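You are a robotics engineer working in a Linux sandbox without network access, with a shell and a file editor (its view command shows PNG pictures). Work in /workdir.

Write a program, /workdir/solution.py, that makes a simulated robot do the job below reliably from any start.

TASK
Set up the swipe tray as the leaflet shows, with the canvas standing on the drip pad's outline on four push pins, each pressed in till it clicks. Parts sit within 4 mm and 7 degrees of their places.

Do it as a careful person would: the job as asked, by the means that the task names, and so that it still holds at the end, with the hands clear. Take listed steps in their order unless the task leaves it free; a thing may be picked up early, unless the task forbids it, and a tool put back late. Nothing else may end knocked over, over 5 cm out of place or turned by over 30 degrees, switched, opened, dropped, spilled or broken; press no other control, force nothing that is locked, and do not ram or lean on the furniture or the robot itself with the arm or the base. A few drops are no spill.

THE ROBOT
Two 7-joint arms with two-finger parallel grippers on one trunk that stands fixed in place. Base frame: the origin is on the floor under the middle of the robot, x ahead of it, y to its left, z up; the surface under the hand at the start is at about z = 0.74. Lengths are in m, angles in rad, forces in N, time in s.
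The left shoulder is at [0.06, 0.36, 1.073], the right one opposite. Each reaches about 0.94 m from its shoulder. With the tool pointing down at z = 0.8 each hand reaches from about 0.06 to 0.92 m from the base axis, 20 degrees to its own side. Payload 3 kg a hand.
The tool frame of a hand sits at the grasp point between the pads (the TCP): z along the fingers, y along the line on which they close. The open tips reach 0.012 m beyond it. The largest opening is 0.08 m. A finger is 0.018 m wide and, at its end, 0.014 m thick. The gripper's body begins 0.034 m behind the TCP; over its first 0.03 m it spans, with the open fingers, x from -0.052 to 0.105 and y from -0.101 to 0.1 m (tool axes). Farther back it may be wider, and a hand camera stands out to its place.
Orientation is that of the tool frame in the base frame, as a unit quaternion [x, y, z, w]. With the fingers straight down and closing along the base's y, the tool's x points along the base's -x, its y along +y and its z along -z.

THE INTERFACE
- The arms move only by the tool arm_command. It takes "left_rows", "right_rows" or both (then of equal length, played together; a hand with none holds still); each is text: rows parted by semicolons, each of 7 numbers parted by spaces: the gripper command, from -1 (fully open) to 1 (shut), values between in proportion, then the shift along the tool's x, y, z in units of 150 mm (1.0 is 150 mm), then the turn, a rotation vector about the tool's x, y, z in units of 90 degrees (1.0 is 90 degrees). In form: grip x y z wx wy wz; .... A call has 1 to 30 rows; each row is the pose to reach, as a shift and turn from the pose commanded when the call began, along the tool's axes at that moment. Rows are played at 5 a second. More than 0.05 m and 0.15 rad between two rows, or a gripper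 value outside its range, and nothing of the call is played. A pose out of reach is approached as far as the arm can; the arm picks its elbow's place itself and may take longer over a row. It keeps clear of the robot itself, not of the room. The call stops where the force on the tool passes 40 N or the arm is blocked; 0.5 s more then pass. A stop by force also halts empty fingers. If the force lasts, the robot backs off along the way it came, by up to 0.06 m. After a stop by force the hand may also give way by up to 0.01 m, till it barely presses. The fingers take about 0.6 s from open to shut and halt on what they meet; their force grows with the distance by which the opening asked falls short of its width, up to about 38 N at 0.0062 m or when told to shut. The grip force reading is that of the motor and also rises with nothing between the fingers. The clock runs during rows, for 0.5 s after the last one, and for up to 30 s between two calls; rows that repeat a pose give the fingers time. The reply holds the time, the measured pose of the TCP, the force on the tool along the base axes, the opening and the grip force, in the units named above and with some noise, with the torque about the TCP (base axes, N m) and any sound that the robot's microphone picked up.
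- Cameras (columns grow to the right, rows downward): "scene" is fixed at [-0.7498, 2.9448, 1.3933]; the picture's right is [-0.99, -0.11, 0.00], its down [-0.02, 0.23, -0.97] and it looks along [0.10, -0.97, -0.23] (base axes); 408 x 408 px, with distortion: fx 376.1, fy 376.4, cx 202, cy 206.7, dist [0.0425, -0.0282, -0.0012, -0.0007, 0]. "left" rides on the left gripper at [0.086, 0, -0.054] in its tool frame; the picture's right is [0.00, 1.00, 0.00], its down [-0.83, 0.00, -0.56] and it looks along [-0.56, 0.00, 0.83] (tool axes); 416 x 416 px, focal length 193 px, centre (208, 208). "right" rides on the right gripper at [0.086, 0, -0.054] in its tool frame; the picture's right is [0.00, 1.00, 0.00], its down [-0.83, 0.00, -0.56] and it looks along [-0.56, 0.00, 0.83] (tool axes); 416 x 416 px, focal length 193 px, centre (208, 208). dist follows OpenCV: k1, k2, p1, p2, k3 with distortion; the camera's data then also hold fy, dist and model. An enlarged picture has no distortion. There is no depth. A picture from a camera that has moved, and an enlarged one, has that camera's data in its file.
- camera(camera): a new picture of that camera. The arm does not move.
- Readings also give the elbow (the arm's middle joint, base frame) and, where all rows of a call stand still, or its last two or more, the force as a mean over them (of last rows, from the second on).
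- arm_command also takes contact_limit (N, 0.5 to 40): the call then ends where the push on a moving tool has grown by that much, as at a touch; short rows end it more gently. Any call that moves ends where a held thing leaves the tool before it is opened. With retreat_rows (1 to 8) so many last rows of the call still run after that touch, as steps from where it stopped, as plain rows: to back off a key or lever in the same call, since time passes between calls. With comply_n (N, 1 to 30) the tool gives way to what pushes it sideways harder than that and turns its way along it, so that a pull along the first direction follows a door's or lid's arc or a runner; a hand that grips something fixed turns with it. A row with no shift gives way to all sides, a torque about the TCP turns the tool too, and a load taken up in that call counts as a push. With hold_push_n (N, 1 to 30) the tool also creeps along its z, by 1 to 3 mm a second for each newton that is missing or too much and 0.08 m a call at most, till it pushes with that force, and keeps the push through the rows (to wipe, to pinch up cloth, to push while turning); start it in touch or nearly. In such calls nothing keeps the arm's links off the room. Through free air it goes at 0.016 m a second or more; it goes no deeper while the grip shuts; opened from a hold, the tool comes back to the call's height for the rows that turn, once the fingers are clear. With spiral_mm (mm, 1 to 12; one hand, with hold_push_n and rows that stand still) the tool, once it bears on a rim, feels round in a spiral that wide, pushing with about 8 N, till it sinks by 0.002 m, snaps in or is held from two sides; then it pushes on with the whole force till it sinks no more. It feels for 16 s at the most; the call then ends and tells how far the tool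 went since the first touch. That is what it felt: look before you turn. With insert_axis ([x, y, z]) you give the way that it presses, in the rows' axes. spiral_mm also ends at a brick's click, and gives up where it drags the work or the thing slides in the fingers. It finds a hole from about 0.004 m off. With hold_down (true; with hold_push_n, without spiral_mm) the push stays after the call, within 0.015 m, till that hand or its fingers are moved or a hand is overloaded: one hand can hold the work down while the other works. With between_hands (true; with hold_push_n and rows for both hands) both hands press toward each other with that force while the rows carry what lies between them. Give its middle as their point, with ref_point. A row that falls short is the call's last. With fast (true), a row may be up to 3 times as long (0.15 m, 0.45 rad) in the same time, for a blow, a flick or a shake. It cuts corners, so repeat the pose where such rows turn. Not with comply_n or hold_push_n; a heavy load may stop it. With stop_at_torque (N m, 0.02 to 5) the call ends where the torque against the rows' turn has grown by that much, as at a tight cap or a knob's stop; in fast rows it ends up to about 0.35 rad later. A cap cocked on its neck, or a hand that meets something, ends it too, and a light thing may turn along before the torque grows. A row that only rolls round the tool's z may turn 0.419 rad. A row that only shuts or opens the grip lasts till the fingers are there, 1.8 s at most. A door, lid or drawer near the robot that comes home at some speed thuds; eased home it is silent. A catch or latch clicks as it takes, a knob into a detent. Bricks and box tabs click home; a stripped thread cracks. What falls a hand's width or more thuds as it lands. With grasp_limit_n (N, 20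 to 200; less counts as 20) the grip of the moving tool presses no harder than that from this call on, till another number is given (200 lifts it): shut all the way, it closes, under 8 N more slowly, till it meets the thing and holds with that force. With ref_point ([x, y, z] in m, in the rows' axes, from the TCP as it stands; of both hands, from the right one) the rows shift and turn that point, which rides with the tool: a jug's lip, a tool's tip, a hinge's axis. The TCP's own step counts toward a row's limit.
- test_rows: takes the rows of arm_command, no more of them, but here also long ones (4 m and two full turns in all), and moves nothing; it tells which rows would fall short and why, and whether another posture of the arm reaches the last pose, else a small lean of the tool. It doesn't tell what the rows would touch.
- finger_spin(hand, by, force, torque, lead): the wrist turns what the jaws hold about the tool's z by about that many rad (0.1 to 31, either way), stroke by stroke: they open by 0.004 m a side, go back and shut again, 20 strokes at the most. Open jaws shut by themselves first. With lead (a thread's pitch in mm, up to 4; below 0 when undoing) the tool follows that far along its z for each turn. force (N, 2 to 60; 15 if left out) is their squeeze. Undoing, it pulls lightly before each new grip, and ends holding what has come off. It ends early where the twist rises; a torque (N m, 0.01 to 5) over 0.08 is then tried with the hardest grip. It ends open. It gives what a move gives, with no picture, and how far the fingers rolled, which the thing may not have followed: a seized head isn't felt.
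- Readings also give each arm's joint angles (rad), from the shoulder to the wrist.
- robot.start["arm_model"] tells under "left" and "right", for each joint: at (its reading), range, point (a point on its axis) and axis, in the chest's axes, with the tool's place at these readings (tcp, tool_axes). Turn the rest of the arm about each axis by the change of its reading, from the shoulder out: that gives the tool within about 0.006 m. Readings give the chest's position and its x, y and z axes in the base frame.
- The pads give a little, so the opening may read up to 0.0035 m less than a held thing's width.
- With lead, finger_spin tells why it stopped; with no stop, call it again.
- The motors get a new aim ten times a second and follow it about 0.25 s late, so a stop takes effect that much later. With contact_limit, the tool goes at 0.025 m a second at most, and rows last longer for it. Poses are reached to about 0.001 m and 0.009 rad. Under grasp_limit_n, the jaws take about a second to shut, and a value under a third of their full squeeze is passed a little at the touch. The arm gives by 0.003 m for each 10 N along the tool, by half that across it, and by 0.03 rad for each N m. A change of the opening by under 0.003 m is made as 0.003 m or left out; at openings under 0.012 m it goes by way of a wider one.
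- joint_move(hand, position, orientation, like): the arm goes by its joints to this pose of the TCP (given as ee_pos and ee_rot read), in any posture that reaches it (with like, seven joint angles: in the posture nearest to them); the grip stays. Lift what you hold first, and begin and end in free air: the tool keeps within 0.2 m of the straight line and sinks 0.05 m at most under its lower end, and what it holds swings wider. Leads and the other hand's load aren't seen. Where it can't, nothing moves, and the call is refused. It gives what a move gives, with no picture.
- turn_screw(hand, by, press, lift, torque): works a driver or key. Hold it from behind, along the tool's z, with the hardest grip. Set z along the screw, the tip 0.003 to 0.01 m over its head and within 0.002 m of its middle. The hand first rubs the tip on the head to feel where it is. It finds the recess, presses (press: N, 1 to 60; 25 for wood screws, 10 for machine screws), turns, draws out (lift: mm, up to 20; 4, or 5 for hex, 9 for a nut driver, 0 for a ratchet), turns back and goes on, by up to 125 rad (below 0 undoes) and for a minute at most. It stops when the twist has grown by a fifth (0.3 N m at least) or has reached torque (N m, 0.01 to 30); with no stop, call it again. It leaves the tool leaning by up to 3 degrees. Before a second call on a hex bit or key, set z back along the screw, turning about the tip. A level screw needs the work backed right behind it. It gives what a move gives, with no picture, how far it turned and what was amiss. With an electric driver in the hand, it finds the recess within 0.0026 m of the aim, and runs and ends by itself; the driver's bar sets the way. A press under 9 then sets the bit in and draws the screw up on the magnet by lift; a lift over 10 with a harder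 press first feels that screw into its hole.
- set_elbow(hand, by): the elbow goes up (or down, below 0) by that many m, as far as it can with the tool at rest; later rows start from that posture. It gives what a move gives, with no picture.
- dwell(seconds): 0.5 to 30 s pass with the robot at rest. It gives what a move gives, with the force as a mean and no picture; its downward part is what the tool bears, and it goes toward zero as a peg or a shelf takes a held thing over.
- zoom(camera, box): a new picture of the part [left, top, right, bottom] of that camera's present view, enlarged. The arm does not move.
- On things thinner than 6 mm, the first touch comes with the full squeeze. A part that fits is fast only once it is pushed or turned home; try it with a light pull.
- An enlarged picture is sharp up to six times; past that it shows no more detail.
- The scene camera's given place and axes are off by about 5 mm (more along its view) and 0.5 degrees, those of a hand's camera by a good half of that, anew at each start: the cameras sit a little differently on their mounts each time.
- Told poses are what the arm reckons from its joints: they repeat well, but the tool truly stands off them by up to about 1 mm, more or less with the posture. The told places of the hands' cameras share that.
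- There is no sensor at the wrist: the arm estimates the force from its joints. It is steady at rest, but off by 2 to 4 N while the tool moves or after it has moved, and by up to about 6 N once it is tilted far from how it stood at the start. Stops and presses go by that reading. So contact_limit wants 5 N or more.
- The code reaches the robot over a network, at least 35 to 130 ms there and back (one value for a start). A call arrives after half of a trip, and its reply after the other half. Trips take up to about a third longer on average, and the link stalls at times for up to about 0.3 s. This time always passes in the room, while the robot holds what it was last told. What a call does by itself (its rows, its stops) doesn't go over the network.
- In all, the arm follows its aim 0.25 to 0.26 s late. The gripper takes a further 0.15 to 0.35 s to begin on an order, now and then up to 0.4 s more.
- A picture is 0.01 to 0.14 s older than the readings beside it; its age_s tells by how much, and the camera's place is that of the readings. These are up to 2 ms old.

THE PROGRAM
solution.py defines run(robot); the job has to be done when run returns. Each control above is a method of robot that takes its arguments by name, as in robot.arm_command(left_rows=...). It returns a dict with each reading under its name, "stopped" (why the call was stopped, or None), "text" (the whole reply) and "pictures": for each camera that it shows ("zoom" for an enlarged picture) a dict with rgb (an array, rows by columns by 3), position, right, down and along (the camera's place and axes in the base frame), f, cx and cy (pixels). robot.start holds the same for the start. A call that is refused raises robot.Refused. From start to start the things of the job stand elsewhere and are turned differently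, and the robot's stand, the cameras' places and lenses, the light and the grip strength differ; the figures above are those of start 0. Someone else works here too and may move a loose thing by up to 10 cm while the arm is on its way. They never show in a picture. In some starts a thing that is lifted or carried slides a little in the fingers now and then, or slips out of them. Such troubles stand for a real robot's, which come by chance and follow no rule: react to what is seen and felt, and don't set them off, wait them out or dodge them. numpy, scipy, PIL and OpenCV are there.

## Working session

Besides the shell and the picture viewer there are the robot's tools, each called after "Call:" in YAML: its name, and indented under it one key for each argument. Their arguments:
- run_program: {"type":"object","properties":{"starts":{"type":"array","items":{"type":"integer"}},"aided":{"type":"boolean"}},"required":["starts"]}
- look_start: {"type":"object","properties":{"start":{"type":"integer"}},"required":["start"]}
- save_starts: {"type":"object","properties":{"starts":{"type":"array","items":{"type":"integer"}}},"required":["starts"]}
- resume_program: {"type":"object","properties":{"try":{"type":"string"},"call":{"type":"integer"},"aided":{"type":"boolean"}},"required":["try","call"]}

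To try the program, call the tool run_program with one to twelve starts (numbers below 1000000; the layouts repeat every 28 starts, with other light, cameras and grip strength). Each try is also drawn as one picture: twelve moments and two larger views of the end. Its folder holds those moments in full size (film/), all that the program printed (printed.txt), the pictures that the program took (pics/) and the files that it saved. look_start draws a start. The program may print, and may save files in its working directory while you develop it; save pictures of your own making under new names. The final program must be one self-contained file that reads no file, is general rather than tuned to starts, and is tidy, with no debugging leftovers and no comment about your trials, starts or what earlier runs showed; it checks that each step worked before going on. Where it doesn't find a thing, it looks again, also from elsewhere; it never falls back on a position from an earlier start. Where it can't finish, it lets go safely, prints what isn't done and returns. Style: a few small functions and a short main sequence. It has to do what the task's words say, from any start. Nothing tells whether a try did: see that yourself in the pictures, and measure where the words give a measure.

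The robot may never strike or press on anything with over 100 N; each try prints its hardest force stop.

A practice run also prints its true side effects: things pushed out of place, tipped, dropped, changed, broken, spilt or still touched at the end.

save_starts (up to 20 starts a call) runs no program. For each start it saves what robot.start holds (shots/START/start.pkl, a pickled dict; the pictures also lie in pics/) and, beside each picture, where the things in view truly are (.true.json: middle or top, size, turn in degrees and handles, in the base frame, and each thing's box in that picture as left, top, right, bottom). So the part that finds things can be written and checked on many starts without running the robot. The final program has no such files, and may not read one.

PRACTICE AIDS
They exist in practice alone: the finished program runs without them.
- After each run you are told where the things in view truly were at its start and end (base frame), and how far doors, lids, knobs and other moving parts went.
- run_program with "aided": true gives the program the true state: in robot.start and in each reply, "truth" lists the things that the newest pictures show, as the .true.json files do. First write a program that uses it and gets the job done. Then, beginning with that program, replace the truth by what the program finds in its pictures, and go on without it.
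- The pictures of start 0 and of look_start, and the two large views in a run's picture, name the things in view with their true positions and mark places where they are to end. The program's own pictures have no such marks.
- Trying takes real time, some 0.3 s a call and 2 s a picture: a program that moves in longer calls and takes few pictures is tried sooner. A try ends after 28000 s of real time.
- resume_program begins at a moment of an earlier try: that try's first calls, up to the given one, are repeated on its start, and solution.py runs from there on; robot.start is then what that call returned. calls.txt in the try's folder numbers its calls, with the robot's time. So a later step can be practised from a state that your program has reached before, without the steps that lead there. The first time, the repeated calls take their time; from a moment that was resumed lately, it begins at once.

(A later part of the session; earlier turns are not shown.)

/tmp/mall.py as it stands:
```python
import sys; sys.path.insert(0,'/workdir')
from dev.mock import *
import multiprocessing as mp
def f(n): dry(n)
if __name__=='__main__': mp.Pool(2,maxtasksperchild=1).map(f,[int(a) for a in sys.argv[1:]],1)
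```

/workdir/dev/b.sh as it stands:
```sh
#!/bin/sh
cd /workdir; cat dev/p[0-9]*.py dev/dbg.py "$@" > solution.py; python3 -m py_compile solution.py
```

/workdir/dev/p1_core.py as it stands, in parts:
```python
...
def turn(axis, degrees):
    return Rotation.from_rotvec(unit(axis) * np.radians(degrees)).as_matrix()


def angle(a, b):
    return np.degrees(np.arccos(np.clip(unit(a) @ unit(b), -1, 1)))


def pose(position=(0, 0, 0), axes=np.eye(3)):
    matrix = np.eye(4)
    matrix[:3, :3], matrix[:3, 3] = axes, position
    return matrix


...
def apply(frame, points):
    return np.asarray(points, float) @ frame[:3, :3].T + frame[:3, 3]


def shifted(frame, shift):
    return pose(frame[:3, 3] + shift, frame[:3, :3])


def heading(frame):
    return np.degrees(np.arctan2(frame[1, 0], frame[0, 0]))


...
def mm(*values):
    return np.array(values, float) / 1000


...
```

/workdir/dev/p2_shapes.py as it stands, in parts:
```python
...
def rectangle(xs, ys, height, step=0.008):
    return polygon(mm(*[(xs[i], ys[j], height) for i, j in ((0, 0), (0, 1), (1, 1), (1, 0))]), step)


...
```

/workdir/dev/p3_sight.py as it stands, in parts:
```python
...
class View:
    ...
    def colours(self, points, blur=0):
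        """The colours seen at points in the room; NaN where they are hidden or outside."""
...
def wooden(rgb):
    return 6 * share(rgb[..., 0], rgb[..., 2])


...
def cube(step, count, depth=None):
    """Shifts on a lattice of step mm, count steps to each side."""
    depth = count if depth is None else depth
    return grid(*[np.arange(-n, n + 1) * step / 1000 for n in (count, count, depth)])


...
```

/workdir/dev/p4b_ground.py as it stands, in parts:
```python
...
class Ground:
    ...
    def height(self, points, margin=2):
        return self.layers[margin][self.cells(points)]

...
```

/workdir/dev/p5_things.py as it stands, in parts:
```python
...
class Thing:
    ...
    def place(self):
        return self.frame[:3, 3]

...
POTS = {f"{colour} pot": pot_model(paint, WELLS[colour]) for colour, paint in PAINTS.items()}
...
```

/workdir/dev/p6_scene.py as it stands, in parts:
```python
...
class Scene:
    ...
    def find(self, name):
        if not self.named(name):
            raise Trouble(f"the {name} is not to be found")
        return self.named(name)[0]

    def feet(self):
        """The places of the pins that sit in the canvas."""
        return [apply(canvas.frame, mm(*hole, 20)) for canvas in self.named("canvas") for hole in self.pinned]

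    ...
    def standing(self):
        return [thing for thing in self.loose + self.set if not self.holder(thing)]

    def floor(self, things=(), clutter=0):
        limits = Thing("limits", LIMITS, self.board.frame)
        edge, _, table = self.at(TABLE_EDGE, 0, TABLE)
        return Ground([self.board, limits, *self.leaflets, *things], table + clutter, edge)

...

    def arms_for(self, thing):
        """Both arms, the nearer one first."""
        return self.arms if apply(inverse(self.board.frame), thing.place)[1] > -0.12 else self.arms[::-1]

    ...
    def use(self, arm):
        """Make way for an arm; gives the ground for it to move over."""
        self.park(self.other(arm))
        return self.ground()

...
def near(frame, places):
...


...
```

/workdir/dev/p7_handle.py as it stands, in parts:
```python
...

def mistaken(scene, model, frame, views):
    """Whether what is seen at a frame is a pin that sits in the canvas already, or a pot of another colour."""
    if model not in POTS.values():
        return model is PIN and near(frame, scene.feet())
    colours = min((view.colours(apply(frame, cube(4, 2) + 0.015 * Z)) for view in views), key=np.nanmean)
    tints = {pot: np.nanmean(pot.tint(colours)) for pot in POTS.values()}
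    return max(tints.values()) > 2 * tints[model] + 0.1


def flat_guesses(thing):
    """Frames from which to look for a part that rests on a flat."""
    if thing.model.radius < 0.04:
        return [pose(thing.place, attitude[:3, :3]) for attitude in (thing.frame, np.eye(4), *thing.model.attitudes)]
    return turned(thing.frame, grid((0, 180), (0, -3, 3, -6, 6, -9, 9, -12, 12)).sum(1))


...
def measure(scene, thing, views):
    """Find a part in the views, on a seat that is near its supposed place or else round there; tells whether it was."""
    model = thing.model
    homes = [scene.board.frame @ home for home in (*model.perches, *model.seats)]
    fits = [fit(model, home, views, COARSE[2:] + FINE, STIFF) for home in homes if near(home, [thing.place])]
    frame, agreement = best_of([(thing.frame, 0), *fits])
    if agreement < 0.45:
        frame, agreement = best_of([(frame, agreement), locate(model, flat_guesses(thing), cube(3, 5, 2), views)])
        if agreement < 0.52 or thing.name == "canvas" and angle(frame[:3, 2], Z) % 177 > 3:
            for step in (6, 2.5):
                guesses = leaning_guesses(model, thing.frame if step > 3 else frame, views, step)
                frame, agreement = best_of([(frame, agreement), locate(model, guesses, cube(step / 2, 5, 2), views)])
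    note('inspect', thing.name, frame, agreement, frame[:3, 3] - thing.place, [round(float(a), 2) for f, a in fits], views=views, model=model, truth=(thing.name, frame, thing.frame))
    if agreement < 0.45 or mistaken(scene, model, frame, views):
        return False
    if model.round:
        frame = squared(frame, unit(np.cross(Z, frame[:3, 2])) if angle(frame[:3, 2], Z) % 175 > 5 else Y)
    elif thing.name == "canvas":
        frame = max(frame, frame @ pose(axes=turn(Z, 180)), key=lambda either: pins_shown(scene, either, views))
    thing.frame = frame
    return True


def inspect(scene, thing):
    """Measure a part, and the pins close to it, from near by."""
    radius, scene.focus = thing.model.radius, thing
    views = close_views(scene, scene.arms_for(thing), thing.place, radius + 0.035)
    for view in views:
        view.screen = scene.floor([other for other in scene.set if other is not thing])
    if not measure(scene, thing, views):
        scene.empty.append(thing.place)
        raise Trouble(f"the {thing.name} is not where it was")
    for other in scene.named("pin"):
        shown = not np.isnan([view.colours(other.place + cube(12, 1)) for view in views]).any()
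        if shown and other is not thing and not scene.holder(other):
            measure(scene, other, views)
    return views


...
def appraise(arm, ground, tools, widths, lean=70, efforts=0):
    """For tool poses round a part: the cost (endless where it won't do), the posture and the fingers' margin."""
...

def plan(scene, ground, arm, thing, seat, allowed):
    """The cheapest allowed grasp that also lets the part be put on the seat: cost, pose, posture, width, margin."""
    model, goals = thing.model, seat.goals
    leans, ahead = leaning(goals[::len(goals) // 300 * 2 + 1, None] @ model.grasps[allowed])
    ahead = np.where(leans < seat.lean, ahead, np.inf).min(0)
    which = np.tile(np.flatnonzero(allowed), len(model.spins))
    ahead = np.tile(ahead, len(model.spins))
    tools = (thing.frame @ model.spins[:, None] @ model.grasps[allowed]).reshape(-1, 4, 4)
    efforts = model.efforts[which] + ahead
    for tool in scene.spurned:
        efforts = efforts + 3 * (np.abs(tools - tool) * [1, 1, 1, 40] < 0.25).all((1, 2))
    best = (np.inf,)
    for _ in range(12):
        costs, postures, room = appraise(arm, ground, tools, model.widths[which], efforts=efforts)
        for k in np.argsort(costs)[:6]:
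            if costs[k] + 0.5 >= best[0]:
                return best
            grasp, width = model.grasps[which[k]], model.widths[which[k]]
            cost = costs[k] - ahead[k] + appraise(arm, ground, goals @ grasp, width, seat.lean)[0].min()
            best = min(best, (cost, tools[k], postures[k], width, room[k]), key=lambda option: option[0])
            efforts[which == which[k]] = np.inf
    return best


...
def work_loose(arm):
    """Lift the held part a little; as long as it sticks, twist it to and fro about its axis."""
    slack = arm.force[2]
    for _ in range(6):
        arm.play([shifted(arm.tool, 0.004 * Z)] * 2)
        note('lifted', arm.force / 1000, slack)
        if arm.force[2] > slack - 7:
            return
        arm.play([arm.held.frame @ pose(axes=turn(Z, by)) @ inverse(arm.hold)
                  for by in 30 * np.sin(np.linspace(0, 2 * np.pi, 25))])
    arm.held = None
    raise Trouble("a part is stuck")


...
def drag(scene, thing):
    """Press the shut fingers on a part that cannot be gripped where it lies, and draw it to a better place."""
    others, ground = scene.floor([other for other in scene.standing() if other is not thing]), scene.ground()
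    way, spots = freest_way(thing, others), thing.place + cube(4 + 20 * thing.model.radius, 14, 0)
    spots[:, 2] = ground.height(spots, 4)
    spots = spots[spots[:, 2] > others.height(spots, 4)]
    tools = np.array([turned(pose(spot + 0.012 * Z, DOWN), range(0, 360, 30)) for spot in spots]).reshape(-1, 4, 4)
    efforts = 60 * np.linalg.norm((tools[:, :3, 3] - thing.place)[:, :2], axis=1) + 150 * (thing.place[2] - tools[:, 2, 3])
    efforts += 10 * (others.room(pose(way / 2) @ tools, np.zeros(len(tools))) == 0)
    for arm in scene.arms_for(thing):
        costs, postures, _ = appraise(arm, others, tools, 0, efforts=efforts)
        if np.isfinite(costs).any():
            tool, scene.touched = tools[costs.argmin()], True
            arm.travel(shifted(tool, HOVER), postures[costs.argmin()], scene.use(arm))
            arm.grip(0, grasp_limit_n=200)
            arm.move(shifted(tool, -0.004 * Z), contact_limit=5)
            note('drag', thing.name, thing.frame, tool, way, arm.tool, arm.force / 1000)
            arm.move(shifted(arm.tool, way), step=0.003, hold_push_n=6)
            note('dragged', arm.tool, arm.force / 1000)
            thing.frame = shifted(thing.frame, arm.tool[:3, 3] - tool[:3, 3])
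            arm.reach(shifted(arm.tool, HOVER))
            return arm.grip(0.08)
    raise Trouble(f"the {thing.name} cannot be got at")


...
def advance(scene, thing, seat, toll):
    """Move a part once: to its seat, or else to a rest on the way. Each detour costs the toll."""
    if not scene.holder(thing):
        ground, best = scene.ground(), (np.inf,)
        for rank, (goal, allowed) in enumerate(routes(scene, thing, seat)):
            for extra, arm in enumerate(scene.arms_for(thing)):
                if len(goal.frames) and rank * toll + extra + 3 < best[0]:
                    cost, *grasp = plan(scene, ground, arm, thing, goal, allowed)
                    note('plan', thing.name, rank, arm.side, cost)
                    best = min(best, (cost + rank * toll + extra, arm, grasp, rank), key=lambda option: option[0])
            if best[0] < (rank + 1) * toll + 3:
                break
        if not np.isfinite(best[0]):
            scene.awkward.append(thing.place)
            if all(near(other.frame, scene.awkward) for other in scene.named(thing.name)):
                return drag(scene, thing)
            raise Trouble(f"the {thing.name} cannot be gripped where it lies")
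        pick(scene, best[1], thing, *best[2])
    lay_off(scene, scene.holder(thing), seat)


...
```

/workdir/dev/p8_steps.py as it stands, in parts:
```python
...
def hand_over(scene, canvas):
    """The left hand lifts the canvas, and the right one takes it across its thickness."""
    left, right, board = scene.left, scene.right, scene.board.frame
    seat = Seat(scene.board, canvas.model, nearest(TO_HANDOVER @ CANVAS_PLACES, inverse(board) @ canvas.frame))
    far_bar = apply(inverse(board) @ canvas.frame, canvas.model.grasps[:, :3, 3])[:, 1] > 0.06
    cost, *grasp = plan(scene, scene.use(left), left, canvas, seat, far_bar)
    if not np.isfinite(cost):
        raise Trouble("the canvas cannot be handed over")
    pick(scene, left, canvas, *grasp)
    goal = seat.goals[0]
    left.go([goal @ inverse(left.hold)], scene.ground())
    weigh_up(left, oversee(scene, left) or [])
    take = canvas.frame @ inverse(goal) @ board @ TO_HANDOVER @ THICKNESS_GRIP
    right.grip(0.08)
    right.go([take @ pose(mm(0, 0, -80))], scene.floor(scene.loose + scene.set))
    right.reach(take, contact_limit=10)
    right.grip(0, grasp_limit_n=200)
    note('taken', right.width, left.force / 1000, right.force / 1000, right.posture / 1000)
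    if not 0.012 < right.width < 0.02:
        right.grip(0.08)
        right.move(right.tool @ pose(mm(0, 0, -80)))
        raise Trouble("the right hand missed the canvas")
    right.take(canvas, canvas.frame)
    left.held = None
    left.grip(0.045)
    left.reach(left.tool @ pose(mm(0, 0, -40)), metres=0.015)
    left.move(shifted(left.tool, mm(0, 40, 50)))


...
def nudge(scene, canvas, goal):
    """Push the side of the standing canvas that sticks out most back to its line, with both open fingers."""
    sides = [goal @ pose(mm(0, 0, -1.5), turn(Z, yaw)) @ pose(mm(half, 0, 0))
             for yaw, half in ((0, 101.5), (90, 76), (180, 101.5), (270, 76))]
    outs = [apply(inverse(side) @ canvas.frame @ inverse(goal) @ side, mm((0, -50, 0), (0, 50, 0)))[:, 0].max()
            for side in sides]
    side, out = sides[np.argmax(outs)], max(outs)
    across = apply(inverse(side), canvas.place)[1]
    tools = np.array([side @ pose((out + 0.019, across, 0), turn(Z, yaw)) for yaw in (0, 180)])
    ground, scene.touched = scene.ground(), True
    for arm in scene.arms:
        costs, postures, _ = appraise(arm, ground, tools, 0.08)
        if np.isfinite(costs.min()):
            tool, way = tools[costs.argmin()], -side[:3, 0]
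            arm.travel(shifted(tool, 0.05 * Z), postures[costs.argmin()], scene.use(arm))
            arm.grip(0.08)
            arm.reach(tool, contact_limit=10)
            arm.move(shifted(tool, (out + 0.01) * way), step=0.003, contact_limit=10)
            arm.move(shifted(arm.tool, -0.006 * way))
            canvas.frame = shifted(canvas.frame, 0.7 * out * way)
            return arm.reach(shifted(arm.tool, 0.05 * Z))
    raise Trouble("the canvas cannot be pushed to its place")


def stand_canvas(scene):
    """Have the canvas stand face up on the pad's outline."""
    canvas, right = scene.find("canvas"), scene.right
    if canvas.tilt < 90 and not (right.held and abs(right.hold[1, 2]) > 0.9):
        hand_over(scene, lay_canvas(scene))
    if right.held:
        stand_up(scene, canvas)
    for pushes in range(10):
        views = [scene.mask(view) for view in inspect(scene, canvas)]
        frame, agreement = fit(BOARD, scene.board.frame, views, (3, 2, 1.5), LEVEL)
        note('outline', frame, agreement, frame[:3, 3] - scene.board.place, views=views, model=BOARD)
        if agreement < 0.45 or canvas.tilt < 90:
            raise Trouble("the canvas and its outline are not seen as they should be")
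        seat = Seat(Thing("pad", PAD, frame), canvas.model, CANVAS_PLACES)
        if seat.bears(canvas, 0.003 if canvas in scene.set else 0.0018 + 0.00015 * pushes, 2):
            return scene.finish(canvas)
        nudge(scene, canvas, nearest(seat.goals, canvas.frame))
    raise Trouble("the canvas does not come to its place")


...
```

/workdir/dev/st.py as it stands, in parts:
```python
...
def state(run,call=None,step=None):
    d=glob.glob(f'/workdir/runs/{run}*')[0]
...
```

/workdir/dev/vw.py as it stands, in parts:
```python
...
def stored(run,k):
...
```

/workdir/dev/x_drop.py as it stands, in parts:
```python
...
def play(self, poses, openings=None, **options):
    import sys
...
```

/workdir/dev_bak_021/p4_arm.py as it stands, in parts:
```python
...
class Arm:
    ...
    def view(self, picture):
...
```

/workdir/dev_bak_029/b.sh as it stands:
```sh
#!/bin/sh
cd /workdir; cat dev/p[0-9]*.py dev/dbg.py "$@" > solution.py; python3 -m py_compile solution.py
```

```bash
cd /workdir && cat > /tmp/w1.py <<'E'
from dev.st import *
import re
for run in ['026_start1','026_start2','026_start5','025_start0','025_start7','030_start10','030_start17','030_start18','030_start19','030_start20','030_start21']:
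    L=[l for l in open(f'runs/{run}/log.txt') if 'inspect canvas' in l]
    out=[]
    for l in L[::max(1,len(L)//7)]:
        k=int(l.split('#')[-1]); d=stored(run,k); f=d['frame']
        pts=rectangle((-86.5,86.5),(-61,61),8.5*np.sign(f[2,2]))[0]
        w=np.nanmedian([wooden(v.colours(apply(f,pts))) for v in d['views']])
        t=[t for t in (d['truth'][0] if d['truth'] else []) if t['name']=='canvas' or 'canvas' in t['name']]
        out.append('%d:t%.0f w%.2f z%.0f T%s'%(k,angle(f[:3,2],Z),w,f[2,3]*1000,t[0].get('tilt') if t else '?'))
    print(run,' | '.join(out))
E
python3 - < /tmp/w1.py
```

```text
026_start1 9:t0 w1.22 z758 T0 | 19:t0 w1.48 z761 T0 | 38:t0 w1.32 z762 T0 | 67:t1 w1.37 z762 T0 | 97:t1 w1.34 z762 T0 | 119:t180 w0.08 z786 T180 | 123:t180 w0.09 z786 T180
026_start2 9:t0 w1.20 z758 T0 | 13:t0 w1.38 z762 T0 | 27:t0 w1.45 z761 T0 | 41:t0 w1.34 z762 T0 | 46:t0 w1.45 z761 T0 | 56:t0 w1.42 z761 T0 | 70:t0 w1.25 z761 T0 | 76:t180 w0.07 z784 T180 | 78:t180 w0.07 z784 T180 | 120:t180 w0.07 z784 T180
026_start5 9:t0 w1.32 z757 T0 | 13:t0 w1.36 z760 T0 | 23:t0 w1.34 z761 T0 | 40:t0 w1.35 z761 T0 | 49:t0 w1.30 z760 T0 | 59:t0 w1.44 z760 T0 | 69:t0 w1.44 z761 T0 | 79:t0 w1.42 z761 T0 | 85:t180 w0.07 z783 T180 | 87:t180 w0.08 z785 T180 | 135:t180 w0.08 z784 T180
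025_start0 9:t0 w1.33 z757 T0 | 14:t1 w1.34 z762 T0 | 24:t0 w1.40 z762 T0 | 34:t1 w1.39 z762 T0 | 48:t0 w1.38 z762 T0 | 56:t1 w1.29 z761 T0 | 66:t0 w1.38 z761 T0 | 72:t180 w0.06 z784 T180 | 74:t180 w0.07 z784 T180 | 132:t180 w0.06 z784 T180
025_start7 9:t0 w1.32 z757 T0 | 13:t0 w1.33 z761 T0 | 37:t0 w1.32 z761 T0 | 51:t0 w1.31 z761 T0 | 75:t0 w1.31 z762 T0 | 89:t0 w1.29 z762 T0 | 95:t180 w0.07 z785 T180 | 97:t180 w0.08 z784 T180 | 151:t180 w0.07 z785 T180
030_start10 11:t0 w1.28 z757 T0 | 68:t179 w1.29 z755 T0 | 91:t179 w1.29 z754 T0 | 117:t177 w0.10 z756 T0 | 140:t178 w1.30 z756 T0 | 163:t178 w1.33 z755 T0 | 189:t180 w0.12 z766 T0 | 212:t180 w1.29 z755 T0
030_start17 12:t0 w1.24 z757 T0 | 75:t149 w1.33 z757 T13 | 86:t0 w1.26 z761 T0 | 99:t0 w1.31 z761 T0 | 108:t0 w1.38 z761 T0 | 117:t0 w1.30 z761 T0 | 130:t0 w1.38 z761 T0 | 139:t0 w1.29 z761 T0
030_start18 11:t0 w1.28 z758 T0 | 78:t4 w1.42 z769 T4 | 87:t0 w1.43 z761 T0 | 100:t0 w1.25 z761 T0 | 109:t0 w1.43 z761 T0 | 118:t0 w1.44 z761 T0 | 131:t0 w1.27 z761 T0 | 140:t0 w1.46 z761 T0
030_start19 12:t0 w1.23 z757 T0 | 79:t0 w1.41 z761 T0 | 100:t178 w0.00 z759 T143 | 124:t177 w-0.00 z749 T145 | 143:t179 w-0.01 z754 T145 | 162:t180 w-0.02 z777 T145 | 178:t180 w0.00 z758 T145 | 202:t178 w0.01 z760 T145
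030_start20 14:t0 w1.18 z758 T0 | 27:t1 w1.32 z761 T0 | 47:t0 w1.40 z761 T0 | 62:t0 w1.31 z761 T0 | 77:t0 w1.40 z761 T0 | 79:t0 w1.39 z761 T0 | 84:t0 w1.37 z761 T0 | 100:t177 w0.02 z791 T5 | 110:t176 w1.39 z762 T5 | 121:t175 w1.28 z763 T5
030_start21 11:t0 w1.28 z757 T0 | 31:t0 w1.37 z761 T0 | 59:t0 w1.36 z761 T0 | 76:t179 w0.10 z784 T180 | 83:t180 w0.09 z783 T180 | 96:t180 w0.09 z783 T180 | 109:t179 w0.08 z784 T180
```

```bash
cd /workdir && cp -r dev dev_bak_030 && python3 - <<'E'
from dev.ed import *
rep('p7_handle.py','''    for _ in range(6):
        arm.play([shifted(arm.tool, 0.004 * Z)] * 2)''','''    for _ in range(10):
        arm.play([shifted(arm.tool, 0.004 * Z)] * 2)''')
rep('p6_scene.py','''    def arms_for(self, thing):''','''    def around(self, thing):
        """The map of all things but one."""
        return self.floor([other for other in self.standing() if other is not thing])

    def arms_for(self, thing):''')
rep('p7_handle.py','''    others, ground = scene.floor([other for other in scene.standing() if other is not thing]), scene.ground()''',
'''    others, ground = scene.around(thing), scene.ground()''')
rep('p7_handle.py','''    model = thing.model
    ground = scene.floor([other for other in scene.standing() if other is not thing])
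''','''    model, ground = thing.model, scene.around(thing)
''')
rep('p7_handle.py','''def plan(scene, ground, arm, thing, seat, allowed):''','''def plan(scene, arm, thing, seat, allowed):''')
rep('p7_handle.py','''    model, goals = thing.model, seat.goals
    leans''','''    model, goals, ground, others = thing.model, seat.goals, scene.ground(), scene.around(thing)
    leans''')
rep('p7_handle.py','''appraise(arm, ground, goals @ grasp, width, seat.lean)''','''appraise(arm, others, goals @ grasp, width, seat.lean)''')
rep('p7_handle.py','''        ground, best = scene.ground(), (np.inf,)
''','''        best = (np.inf,)
''')
rep('p7_handle.py','plan(scene, ground, arm, thing, goal, allowed)','plan(scene, arm, thing, goal, allowed)')
rep('p8_steps.py','plan(scene, scene.use(left), left, canvas, seat, far_bar)','plan(scene, left, canvas, seat, far_bar)')
rep('p7_handle.py','''    efforts = 60 * np.linalg.norm((tools[:, :3, 3] - thing.place)[:, :2], axis=1) + 150 * (thing.place[2] - tools[:, 2, 3])
''','''    spots = tools[:, :3, 3]
    efforts = 60 * np.linalg.norm((spots - thing.place)[:, :2], axis=1) + 300 * (ground.height(spots, 8) - spots[:, 2] + 0.012)
''')
sub('p7_handle.py','def mistaken','def flat_guesses','''def mistaken(scene, thing, frame, views):
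    """Whether a fit is a pin that sits in the canvas already, a pot of another colour, or the canvas's other side."""
    if thing.name == "canvas":
        hull = apply(frame, thing.model.hull)
        bars = apply(frame, rectangle((-86.5, 86.5), (-61, 61), 8.5 * np.sign(frame[2, 2]))[0])
        wood_shows = np.nanmedian([wooden(view.colours(bars)) for view in views]) > 0.6
        return wood_shows != (frame[2, 2] > 0) or hull[:, 2].min() < scene.floor().height(hull).min() - 0.006
    if thing.name in POTS:
        colours = min((view.colours(apply(frame, cube(4, 2) + 0.015 * Z)) for view in views), key=np.nanmean)
        tints = {name: np.nanmean(pot.tint(colours)) for name, pot in POTS.items()}
        return max(tints.values()) > 2 * tints[thing.name] + 0.1
    return thing.name == "pin" and near(frame, scene.feet())


''')
rep('p7_handle.py','mistaken(scene, model, frame, views)','mistaken(scene, thing, frame, views)')
rep('p7_handle.py','''    if not measure(scene, thing, views):
        scene.empty''','''    seen = measure(scene, thing, views)
    if not seen and thing.name == "canvas" and len(thing.model.tilts) > 1:
        thing.frame = thing.frame @ pose(mm(0, 0, 23), turn(X, 180))
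        seen = measure(scene, thing, views)
    if not seen:
        scene.empty''')
rep('p8_steps.py','goal @ pose(mm(0, 0, -1.5), turn(Z, yaw))','goal @ pose(mm(0, 0, -5.5), turn(Z, yaw))')
E
grep -n "plan(\|mistaken(" dev/*.py /tmp/mall.py | grep -v "^dev/p7"
cat > /tmp/w2.py <<'E'
from dev.st import *
import dev.vw as W
import re
for run,ks in [('030_start10',[60,109,117,189]),('030_start17',[75]),('030_start19',[100,162]),('030_start20',[100,110]),('030_start21',[76])]:
    scene=state(run,step='stand_canvas')
    for k in ks:
        d=stored(run,k); c=scene.find('canvas'); c.frame=d['frames'][1]; t0=time.time()
        t=[t for t in (d['truth'][0] if d['truth'] else []) if 'canvas' in t['name']]
        ok=measure(scene,c,d['views']); n=1
        if not ok:
            c.frame=c.frame@pose(mm(0,0,23),turn(X,180)); ok=measure(scene,c,d['views']); n=2
        print(run,k,ok,n,np.round(c.place*1000,1),round(c.tilt,1),round(heading(c.frame)),t and (t[0]['centre'],t[0].get('tilt'),t[0].get('turn')),'%.0fs'%(time.time()-t0),flush=True)
E
python3 - < /tmp/w2.py
```

```text
dev/p8_steps.py:110:    cost, *grasp = plan(scene, left, canvas, seat, far_bar)
dev/t1.py:63:            cost,*g=plan(scene,L,pin,seats(canvas,holes),np.where(pitch<lim,pitch/30,np.inf))
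dev/t1.py:71:            cost,*g=plan(scene,L,pin,goals); note('plan rest',cost,g[0])
dev/t2.py:34:        cost,*g=plan(scene,L,pin,seats(canvas,holes),np.where(pitch<3,0,np.inf))
030_start10 60 True 2 [553.7   6.6 761.2] 0.1 92 ([0.554, 0.007, 0.761], 0, None) 52s
030_start10 109 True 1 [558.3  19.7 782.6] 177.3 92 ([0.554, 0.007, 0.761], 0, None) 5s
030_start10 117 False 2 [533.6   4.9 731.2] 1.6 -88 ([0.554, 0.007, 0.761], 0, None) 13s
030_start10 189 True 2 [553.8   6.8 761.1] 0.3 92 ([0.554, 0.007, 0.761], 0, None) 62s
030_start17 75 True 2 [ 520.  -141.4  786.9] 13.7 -121 ([0.521, -0.141, 0.787], 13, None) 101s
030_start19 100 False 2 [478.2 -32.8 736.4] 1.4 90 ([0.324, -0.119, 0.75], 143, None) 63s
030_start19 162 False 2 [477.2 -34.  753. ] 1.0 -90 ([0.324, -0.121, 0.75], 145, None) 96s
030_start20 100 True 2 [518.4 -32.5 769.6] 4.5 -105 ([0.519, -0.033, 0.769], 5, None) 61s
030_start20 110 True 2 [518.7 -32.5 769.2] 4.9 75 ([0.519, -0.033, 0.769], 5, None) 103s
030_start21 76 True 1 [493.6  79.8 783.9] 179.4 100 ([0.494, 0.08, 0.785], 180, None) 5s
```

```bash
cd /workdir && python3 - <<'E'
from dev.ed import *
sub('p7_handle.py','def mistaken','    if thing.name in POTS','''def wrong_side(frame, views):
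    """Whether wood shows on the upper side of a canvas at this frame though that is its face, or the reverse."""
    bars = apply(frame, rectangle((-86.5, 86.5), (-61, 61), 8.5 * np.sign(frame[2, 2]))[0])
    return (np.nanmedian([wooden(view.colours(bars)) for view in views]) > 0.6) != (frame[2, 2] > 0)


def either_side(thing, views):
    """The frames at which to look for a part; the pinned canvas may also lie the other side up."""
    if thing.name != "canvas" or len(thing.model.tilts) == 1:
        return [thing.frame]
    sides = thing.frame, thing.frame @ pose(mm(0, 0, 23), turn(X, 180))
    return sorted(sides, key=lambda side: (wrong_side(side, views), -side[2, 2]))


def mistaken(scene, thing, frame, views):
    """Whether a fit is a pin that sits in the canvas already, a pot of another colour, or no canvas that can be."""
    if thing.name == "canvas":
        hull = apply(frame, thing.model.hull)
        return wrong_side(frame, views) or hull[:, 2].min() < scene.floor().height(hull).min() - 0.006
''')
sub('p7_handle.py','    seen = measure(scene, thing, views)\n','        scene.empty.append','''    for thing.frame in either_side(thing, views):
        if measure(scene, thing, views):
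            break
    else:
''')
E
sed -n '/^def inspect/,/^def confirm/p' dev/p7_handle.py
cat > /tmp/w2.py <<'E'
from dev.st import *
import dev.vw as W
import re
for run,ks in [('030_start10',[60,109,117,189]),('030_start17',[75]),('030_start20',[100,110]),('030_start21',[76,83])]:
    scene=state(run,step='stand_canvas')
    for k in ks:
        d=stored(run,k); c=scene.find('canvas'); c.frame=d['frames'][1]; t0=time.time()
        t=[t for t in (d['truth'][0] if d['truth'] else []) if 'canvas' in t['name']]
        for n,c.frame in enumerate(either_side(c,d['views'])):
            ok=measure(scene,c,d['views'])
            if ok: break
        print(run,k,ok,n,np.round(c.place*1000,1),round(c.tilt,1),round(heading(c.frame)),t and (t[0]['centre'],t[0].get('tilt'),t[0].get('turn')),'%.0fs'%(time.time()-t0),flush=True)
E
python3 - < /tmp/w2.py
```

```text
def inspect(scene, thing):
    """Measure a part, and the pins close to it, from near by."""
    radius, scene.focus = thing.model.radius, thing
    views = close_views(scene, scene.arms_for(thing), thing.place, radius + 0.035)
    for view in views:
        view.screen = scene.floor([other for other in scene.set if other is not thing])
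    for thing.frame in either_side(thing, views):
        if measure(scene, thing, views):
            break
    else:
        scene.empty.append(thing.place)
        raise Trouble(f"the {thing.name} is not where it was")
    for other in scene.named("pin"):
        shown = not np.isnan([view.colours(other.place + cube(12, 1)) for view in views]).any()
        if shown and other is not thing and not scene.holder(other):
            measure(scene, other, views)
    return views


def confirm(model, frame, view, least=0.33):
030_start10 60 True 0 [553.7   6.6 761.2] 0.1 92 ([0.554, 0.007, 0.761], 0, None) 6s
030_start10 109 True 0 [553.6   6.4 760.7] 0.1 -88 ([0.554, 0.007, 0.761], 0, None) 6s
030_start10 117 False 1 [534.2   5.  754.2] 178.4 -88 ([0.554, 0.007, 0.761], 0, None) 13s
030_start10 189 True 1 [553.8   6.8 761.1] 0.3 92 ([0.554, 0.007, 0.761], 0, None) 57s
030_start17 75 True 0 [ 520.  -141.4  786.9] 13.7 -121 ([0.521, -0.141, 0.787], 13, None) 58s
030_start20 100 True 0 [518.4 -32.5 769.6] 4.5 -105 ([0.519, -0.033, 0.769], 5, None) 54s
030_start20 110 True 0 [518.7 -32.5 769.2] 4.9 75 ([0.519, -0.033, 0.769], 5, None) 54s
030_start21 76 True 0 [493.6  79.8 783.9] 179.4 100 ([0.494, 0.08, 0.785], 180, None) 5s
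030_start21 83 True 0 [476.1  88.2 783.4] 179.6 -90 ([0.476, 0.088, 0.785], 180, None) 5s
```

```bash
cd /workdir && sed -i 's/^DROP_RATE = .*/DROP_RATE = dict(pin=0, pot=0.35, card=1, stylus=1, canvas=0, left=0, right=0)/' dev/x_drop.py && dev/b.sh dev/x_once.py dev/x_drop.py && tail -2 solution.py && timeout 500 python3 /tmp/mall.py 22 23 2>&1 | tail -8
```

```text
DECAY = 0.5
DROP_RATE = dict(pin=0, pot=0.35, card=1, stylus=1, canvas=0, left=0, right=0)
/workdir/dev/p7_handle.py:38: RuntimeWarning: All-NaN slice encountered
  return (np.nanmedian([wooden(view.colours(bars)) for view in views]) > 0.6) != (frame[2, 2] > 0)
/workdir/dev/p7_handle.py:38: RuntimeWarning: All-NaN slice encountered
  return (np.nanmedian([wooden(view.colours(bars)) for view in views]) > 0.6) != (frame[2, 2] > 0)
[(39, [790, 812, 769, 790]), (36, [782, 817, 797, 817]), (23, [784, 789, 779, 789]), (45, [783, 810, 790, 810]), (4, [778, 785, 768, 778]), (25, [776, 788, 778, 788]), (44, [783, 810, 790, 810]), (42, [778, 801, 778, 788]), (42, [783, 813, 790, 810])]
23 FAIL the canvas does not come to sit install:417 < lay_canvas:9 < stand_canvas:189 < dry:72 185 142s canl8 pinl2 pinl2 pinl4 pinl2 pinl4 pinl2 pinl2 pinl4
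[(41, [786, 812, 769, 790]), (6, [776, 788, 765, 776]), (16, [777, 789, 779, 789]), (37, [783, 810, 790, 810]), (6, [776, 788, 765, 776]), (16, [777, 788, 778, 788]), (24, [783, 810, 790, 810]), (20, [770, 793, 768, 778]), (19, [777, 789, 779, 789]), (47, [783, 818, 790, 810]), (37, [777, 803, 766, 776]), (31, [776, 789, 779, 789]), (35, [783, 815, 790, 810])]
22 FAIL the canvas does not come to sit install:417 < lay_canvas:9 < stand_canvas:189 < dry:72 224 178s canl8 pinl4 pinl4 pinl4 pinl4 pinl4 pinl4 pinl4 pinl2 pinl4 pinl4 pinl4 pinl4
```

```bash
cd /workdir && grep -n "measure" dev/mock.py; cat /tmp/mall.py | head -20
```

```text
59:    W.measure=lambda *a:True; W.confirm=lambda *a:np.zeros(3); W.oversee=lambda *a:[1]; W.Scene.mask=lambda s,v,*a:v; W.weigh_up=lambda *a:False
import sys; sys.path.insert(0,'/workdir')
from dev.mock import *
import multiprocessing as mp
def f(n): dry(n)
if __name__=='__main__': mp.Pool(2,maxtasksperchild=1).map(f,[int(a) for a in sys.argv[1:]],1)
```

```bash
cd /workdir && sed -i '59s/W.measure=lambda \*a:True;/W.measure=lambda *a:True; W.either_side=lambda t,v:[t.frame];/' dev/mock.py && timeout 550 python3 /tmp/mall.py 22 23 2>&1 | grep -v '^\[' | tail -8
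```

```text
23 ok 299 114s canl8 pinl2 pinl2 pinl4 pinl2 pinl4 pinl2 pinl2 pinl4 canl4 whir4 copr4 tear4 navr4 umbr2 carr4 styr2
22 ok 361 163s canl8 pinl4 pinl4 pinl4 pinl4 pinl4 pinl4 pinl4 pinl2 pinl4 pinl4 pinl4 pinl4 canl8 whir4 copr4 tear2 teal2 navr4 umbr4 yelr4 carr4 styr2
```

Call:
run_program:
  starts: [22,23,24,25,26,27]
  aided: true

```text
start 22: the program ran to its end; ended at 2673 s after 879 calls; force stops 0; side effects: none; picture: runs/031_start22/film.png
truly, at the start (base frame, m): small blank canvas middle [0.546, 0.367, 0.757], turned 12.0 degrees; white paint pot middle [0.71, -0.184, 0.771], turned 144.0 degrees; copper paint pot middle [0.589, -0.186, 0.771], turned 0.0 degrees; teal paint pot middle [0.795, -0.392, 0.761], turned 178.0 degrees; navy paint pot middle [0.708, -0.319, 0.771], turned 64.0 degrees; umber paint pot middle [0.622, -0.274, 0.771], turned 12.0 degrees; yellow paint pot middle [0.482, -0.311, 0.771], turned 136.0 degrees; swipe card middle [0.767, -0.2, 0.787], turned 0.0 degrees; dotting stylus middle [0.764, -0.296, 0.814], turned -90.0 degrees; giant push pin middle [0.723, 0.335, 0.761], turned 73.0 degrees; giant push pin middle [0.723, 0.403, 0.761], turned -19.0 degrees; giant push pin middle [0.863, 0.272, 0.752], turned -164.0 degrees; giant push pin middle [0.816, 0.324, 0.756], turned -162.0 degrees; swipe tray middle [0.62, 0.065, 0.773], turned -90.0 degrees; swipe board middle [0.635, 0.065, 0.767], turned -90.0 degrees; swipe tray leaflet middle [0.94, -0.005, 0.873], turned -91.0 degrees
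truly, at the end (base frame, m): small blank canvas middle [0.577, 0.065, 0.786], turned -90.0 degrees; white paint pot middle [0.721, 0.091, 0.78], turned 180.0 degrees; copper paint pot middle [0.589, -0.186, 0.771], turned 0.0 degrees; teal paint pot middle [0.795, -0.392, 0.761], turned 178.0 degrees; navy paint pot middle [0.708, -0.319, 0.771], turned 63.0 degrees; umber paint pot middle [0.622, -0.274, 0.771], turned 12.0 degrees; yellow paint pot middle [0.482, -0.311, 0.771], turned 136.0 degrees; swipe card middle [0.767, -0.2, 0.787], turned 0.0 degrees; dotting stylus middle [0.764, -0.296, 0.814], turned -90.0 degrees; giant push pin middle [0.637, 0.152, 0.77], turned -134.0 degrees; giant push pin middle [0.516, -0.022, 0.77], turned 91.0 degrees; giant push pin middle [0.515, 0.151, 0.77], turned 165.0 degrees; giant push pin middle [0.638, -0.021, 0.769], turned 74.0 degrees
Not done: setting the white pot, setting the copper pot, setting the teal pot, setting the navy pot, setting the umber pot, setting the yellow pot, setting the card, setting the stylus.

start 23: the program ran to its end; ended at 2334 s after 1340 calls; force stops 0; side effects: none; picture: runs/031_start23/film.png
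truly, at the start (base frame, m): small blank canvas middle [0.39, 0.37, 0.757], turned 0.0 degrees; white paint pot middle [0.49, -0.195, 0.771], turned -90.0 degrees; copper paint pot middle [0.376, -0.206, 0.771], turned 160.0 degrees; teal paint pot middle [0.49, -0.29, 0.771], turned -90.0 degrees; navy paint pot middle [0.279, -0.193, 0.771], turned 54.0 degrees; umber paint pot middle [0.572, -0.393, 0.761], turned 166.0 degrees; swipe card middle [0.567, -0.2, 0.787], turned 0.0 degrees; dotting stylus middle [0.564, -0.296, 0.814], turned -90.0 degrees; giant push pin middle [0.632, 0.244, 0.753], turned 78.0 degrees; giant push pin middle [0.422, 0.49, 0.754], turned 123.0 degrees; giant push pin middle [0.516, 0.424, 0.761], turned 180.0 degrees; giant push pin middle [0.576, 0.333, 0.761], turned -58.0 degrees; swipe tray middle [0.42, 0.065, 0.773], turned -90.0 degrees; swipe board middle [0.435, 0.065, 0.767], turned -90.0 degrees; swipe tray leaflet middle [0.766, 0.065, 0.873], turned -99.0 degrees
truly, at the end (base frame, m): small blank canvas middle [0.379, 0.067, 0.785], turned -89.0 degrees; white paint pot middle [0.521, 0.215, 0.775], turned -120.0 degrees; copper paint pot middle [0.522, 0.155, 0.775], turned 115.0 degrees; teal paint pot middle [0.522, 0.095, 0.775], turned -45.0 degrees; navy paint pot middle [0.522, 0.035, 0.775], turned -6.0 degrees; umber paint pot middle [0.521, -0.025, 0.775], turned -25.0 degrees; yellow paint pot middle [0.522, -0.085, 0.775], turned -45.0 degrees; swipe card middle [0.377, 0.224, 0.791], turned -90.0 degrees; dotting stylus middle [0.434, -0.234, 0.754], turned -150.0 degrees; giant push pin middle [0.319, -0.02, 0.77], turned 151.0 degrees; giant push pin middle [0.317, 0.153, 0.769], turned 16.0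 degrees; giant push pin middle [0.439, 0.154, 0.77], turned -74.0 degrees; giant push pin middle [0.441, -0.019, 0.769], turned 91.0 degrees
Not done: setting the stylus.

start 24: the program ran to its end; ended at 2075 s after 1081 calls; force stops 0; side effects: none; picture: runs/031_start24/film.png
truly, at the start (base frame, m): small blank canvas middle [0.482, 0.235, 0.757], turned 75.0 degrees; white paint pot middle [0.64, -0.345, 0.771], turned -90.0 degrees; copper paint pot middle [0.534, -0.404, 0.771], turned 75.0 degrees; teal paint pot middle [0.628, -0.467, 0.771], turned -121.0 degrees; navy paint pot middle [0.458, -0.322, 0.771], turned 21.0 degrees; umber paint pot middle [0.527, -0.544, 0.761], turned -172.0 degrees; yellow paint pot middle [0.433, -0.441, 0.771], turned -163.0 degrees; swipe card middle [0.717, -0.35, 0.787], turned 0.0 degrees; dotting stylus middle [0.714, -0.446, 0.814], turned -90.0 degrees; giant push pin middle [0.78, 0.255, 0.756], turned 8.0 degrees; giant push pin middle [0.685, 0.174, 0.761], turned 74.0 degrees; giant push pin middle [0.626, 0.241, 0.761], turned -136.0 degrees; giant push pin middle [0.73, 0.341, 0.752], turned 105.0 degrees; swipe tray middle [0.57, -0.085, 0.773], turned -90.0 degrees; swipe tray leaflet middle [0.88, -0.046, 0.873], turned -87.0 degrees; swipe board middle [0.585, -0.085, 0.767], turned -90.0 degrees
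truly, at the end (base frame, m): small blank canvas middle [0.528, -0.085, 0.785], turned 90.0 degrees; white paint pot middle [0.671, 0.064, 0.775], turned -90.0 degrees; copper paint pot middle [0.671, 0.004, 0.775], turned -23.0 degrees; teal paint pot middle [0.672, -0.055, 0.775], turned -136.0 degrees; navy paint pot middle [0.671, -0.116, 0.775], turned -24.0 degrees; umber paint pot middle [0.671, -0.176, 0.775], turned 94.0 degrees; yellow paint pot middle [0.672, -0.236, 0.775], turned -178.0 degrees; swipe card middle [0.709, -0.193, 0.782], turned -2.0 degrees; dotting stylus middle [0.714, -0.446, 0.814], turned -90.0 degrees; giant push pin middle [0.467, -0.171, 0.769], turned -31.0 degrees; giant push pin middle [0.589, -0.171, 0.77], turned 60.0 degrees; giant push pin middle [0.589, 0.002, 0.769], turned -149.0 degrees; giant push pin middle [0.467, 0.002, 0.77], turned -1.0 degrees
Not done: setting the card, setting the stylus.

start 25: the program ran to its end; ended at 2469 s after 1376 calls; force stops 1, the hardest at 40 N; side effects: none; picture: runs/031_start25/film.png
truly, at the start (base frame, m): small blank canvas middle [0.467, 0.333, 0.757], turned 149.0 degrees; white paint pot middle [0.477, -0.492, 0.761], turned 47.0 degrees; copper paint pot middle [0.505, -0.295, 0.771], turned -90.0 degrees; teal paint pot middle [0.588, -0.491, 0.761], turned -4.0 degrees; navy paint pot middle [0.42, -0.295, 0.771], turned -90.0 degrees; umber paint pot middle [0.601, -0.289, 0.771], turned 156.0 degrees; yellow paint pot middle [0.54, -0.381, 0.771], turned 176.0 degrees; swipe card middle [0.667, -0.3, 0.787], turned 0.0 degrees; dotting stylus middle [0.664, -0.396, 0.814], turned -90.0 degrees; giant push pin middle [0.689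, 0.302, 0.761], turned 0.0 degrees; giant push pin middle [0.689, 0.131, 0.761], turned -3.0 degrees; giant push pin middle [0.672, 0.232, 0.761], turned -101.0 degrees; giant push pin middle [0.641, 0.175, 0.762], turned -115.0 degrees; swipe tray middle [0.52, -0.035, 0.773], turned -90.0 degrees; swipe board middle [0.535, -0.035, 0.767], turned -90.0 degrees; swipe tray leaflet middle [0.866, -0.047, 0.873], turned -75.0 degrees
truly, at the end (base frame, m): small blank canvas middle [0.477, -0.035, 0.785], turned 91.0 degrees; white paint pot middle [0.62, 0.116, 0.775], turned -56.0 degrees; copper paint pot middle [0.621, 0.055, 0.775], turned -83.0 degrees; teal paint pot middle [0.621, -0.005, 0.775], turned 177.0 degrees; navy paint pot middle [0.621, -0.064, 0.775], turned -134.0 degrees; umber paint pot middle [0.622, -0.124, 0.775], turned 111.0 degrees; yellow paint pot middle [0.622, -0.185, 0.775], turned 161.0 degrees; swipe card middle [0.476, 0.125, 0.791], turned 90.0 degrees; dotting stylus middle [0.478, -0.192, 0.818], turned -50.0 degrees; giant push pin middle [0.418, -0.122, 0.769], turned -165.0 degrees; giant push pin middle [0.415, 0.051, 0.77], turned 60.0 degrees; giant push pin middle [0.537, 0.052, 0.769], turned -103.0 degrees; giant push pin middle [0.54, -0.121, 0.769], turned 0.0 degrees
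The swipe tray is set up.

start 26: the program ran to its end; ended at 3064 s after 1536 calls; force stops 0; side effects: none; picture: runs/031_start26/film.png
truly, at the start (base frame, m): small blank canvas middle [0.49, 0.27, 0.757], turned 0.0 degrees; white paint pot middle [0.59, -0.295, 0.771], turned -90.0 degrees; copper paint pot middle [0.51, -0.375, 0.771], turned 68.0 degrees; teal paint pot middle [0.64, -0.494, 0.761], turned 174.0 degrees; navy paint pot middle [0.427, -0.28, 0.771], turned 95.0 degrees; umber paint pot middle [0.507, -0.495, 0.762], turned 160.0 degrees; yellow paint pot middle [0.426, -0.44, 0.771], turned 132.0 degrees; swipe card middle [0.667, -0.3, 0.787], turned 0.0 degrees; dotting stylus middle [0.664, -0.396, 0.814], turned -90.0 degrees; giant push pin middle [0.734, 0.345, 0.752], turned -30.0 degrees; giant push pin middle [0.683, 0.196, 0.761], turned 180.0 degrees; giant push pin middle [0.716, 0.302, 0.756], turned 48.0 degrees; giant push pin middle [0.505, 0.444, 0.752], turned -19.0 degrees; swipe tray middle [0.52, -0.035, 0.773], turned -90.0 degrees; swipe board middle [0.535, -0.035, 0.767], turned -90.0 degrees; swipe tray leaflet middle [0.847, -0.012, 0.873], turned -88.0 degrees
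truly, at the end (base frame, m): small blank canvas middle [0.479, -0.034, 0.785], turned -90.0 degrees; white paint pot middle [0.62, 0.116, 0.775], turned -101.0 degrees; copper paint pot middle [0.621, 0.057, 0.775], turned 68.0 degrees; teal paint pot middle [0.621, -0.004, 0.775], turned -101.0 degrees; navy paint pot middle [0.621, -0.063, 0.775], turned 12.0 degrees; umber paint pot middle [0.622, -0.124, 0.775], turned 15.0 degrees; yellow paint pot middle [0.621, -0.183, 0.775], turned 147.0 degrees; swipe card middle [0.576, -0.283, 0.752], turned 15.0 degrees; dotting stylus middle [0.665, -0.396, 0.814], turned -90.0 degrees; giant push pin middle [0.54, 0.052, 0.769], turned -45.0 degrees; giant push pin middle [0.418, 0.052, 0.77], turned -44.0 degrees; giant push pin middle [0.54, -0.121, 0.77], turned -74.0 degrees; giant push pin middle [0.418, -0.121, 0.769], turned 29.0 degrees
Not done: setting the card, setting the stylus.

start 27: the program ran to its end; ended at 1993 s after 1094 calls; force stops 6, the hardest at 155 N; side effects: none; picture: runs/031_start27/film.png
truly, at the start (base frame, m): small blank canvas middle [0.511, 0.255, 0.757], turned 91.0 degrees; white paint pot middle [0.59, -0.345, 0.771], turned -90.0 degrees; copper paint pot middle [0.494, -0.35, 0.771], turned -78.0 degrees; teal paint pot middle [0.581, -0.465, 0.771], turned -141.0 degrees; navy paint pot middle [0.413, -0.367, 0.771], turned -131.0 degrees; umber paint pot middle [0.505, -0.44, 0.771], turned -90.0 degrees; yellow paint pot middle [0.414, -0.546, 0.762], turned -170.0 degrees; swipe card middle [0.667, -0.35, 0.787], turned 0.0 degrees; dotting stylus middle [0.664, -0.446, 0.814], turned -90.0 degrees; giant push pin middle [0.625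, 0.205, 0.762], turned -153.0 degrees; giant push pin middle [0.783, 0.196, 0.752], turned 38.0 degrees; giant push pin middle [0.677, 0.222, 0.761], turned 42.0 degrees; giant push pin middle [0.645, 0.149, 0.768], turned -90.0 degrees; swipe tray leaflet middle [0.863, -0.048, 0.873], turned -82.0 degrees; swipe tray middle [0.52, -0.085, 0.773], turned -90.0 degrees; swipe board middle [0.535, -0.085, 0.767], turned -90.0 degrees
truly, at the end (base frame, m): small blank canvas middle [0.469, -0.076, 0.785], turned 89.0 degrees; white paint pot middle [0.616, 0.069, 0.775], turned -167.0 degrees; copper paint pot middle [0.614, 0.009, 0.775], turned -53.0 degrees; teal paint pot middle [0.612, -0.051, 0.775], turned -19.0 degrees; navy paint pot middle [0.61, -0.111, 0.775], turned -147.0 degrees; umber paint pot middle [0.609, -0.171, 0.775], turned -64.0 degrees; yellow paint pot middle [0.607, -0.231, 0.775], turned 54.0 degrees; swipe card middle [0.473, 0.08, 0.791], turned 88.0 degrees; dotting stylus middle [0.555, -0.401, 0.754], turned 151.0 degrees; giant push pin middle [0.406, -0.161, 0.769], turned 177.0 degrees; giant push pin middle [0.532, 0.009, 0.769], turned -152.0 degrees; giant push pin middle [0.528, -0.164, 0.77], turned -63.0 degrees; giant push pin middle [0.41, 0.012, 0.77], turned -91.0 degrees; swipe board middle [0.525, -0.08, 0.767], turned -91.0 degrees; swipe tray middle [0.51, -0.077, 0.773], turned -92.0 degrees
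Not done: setting the stylus.
```

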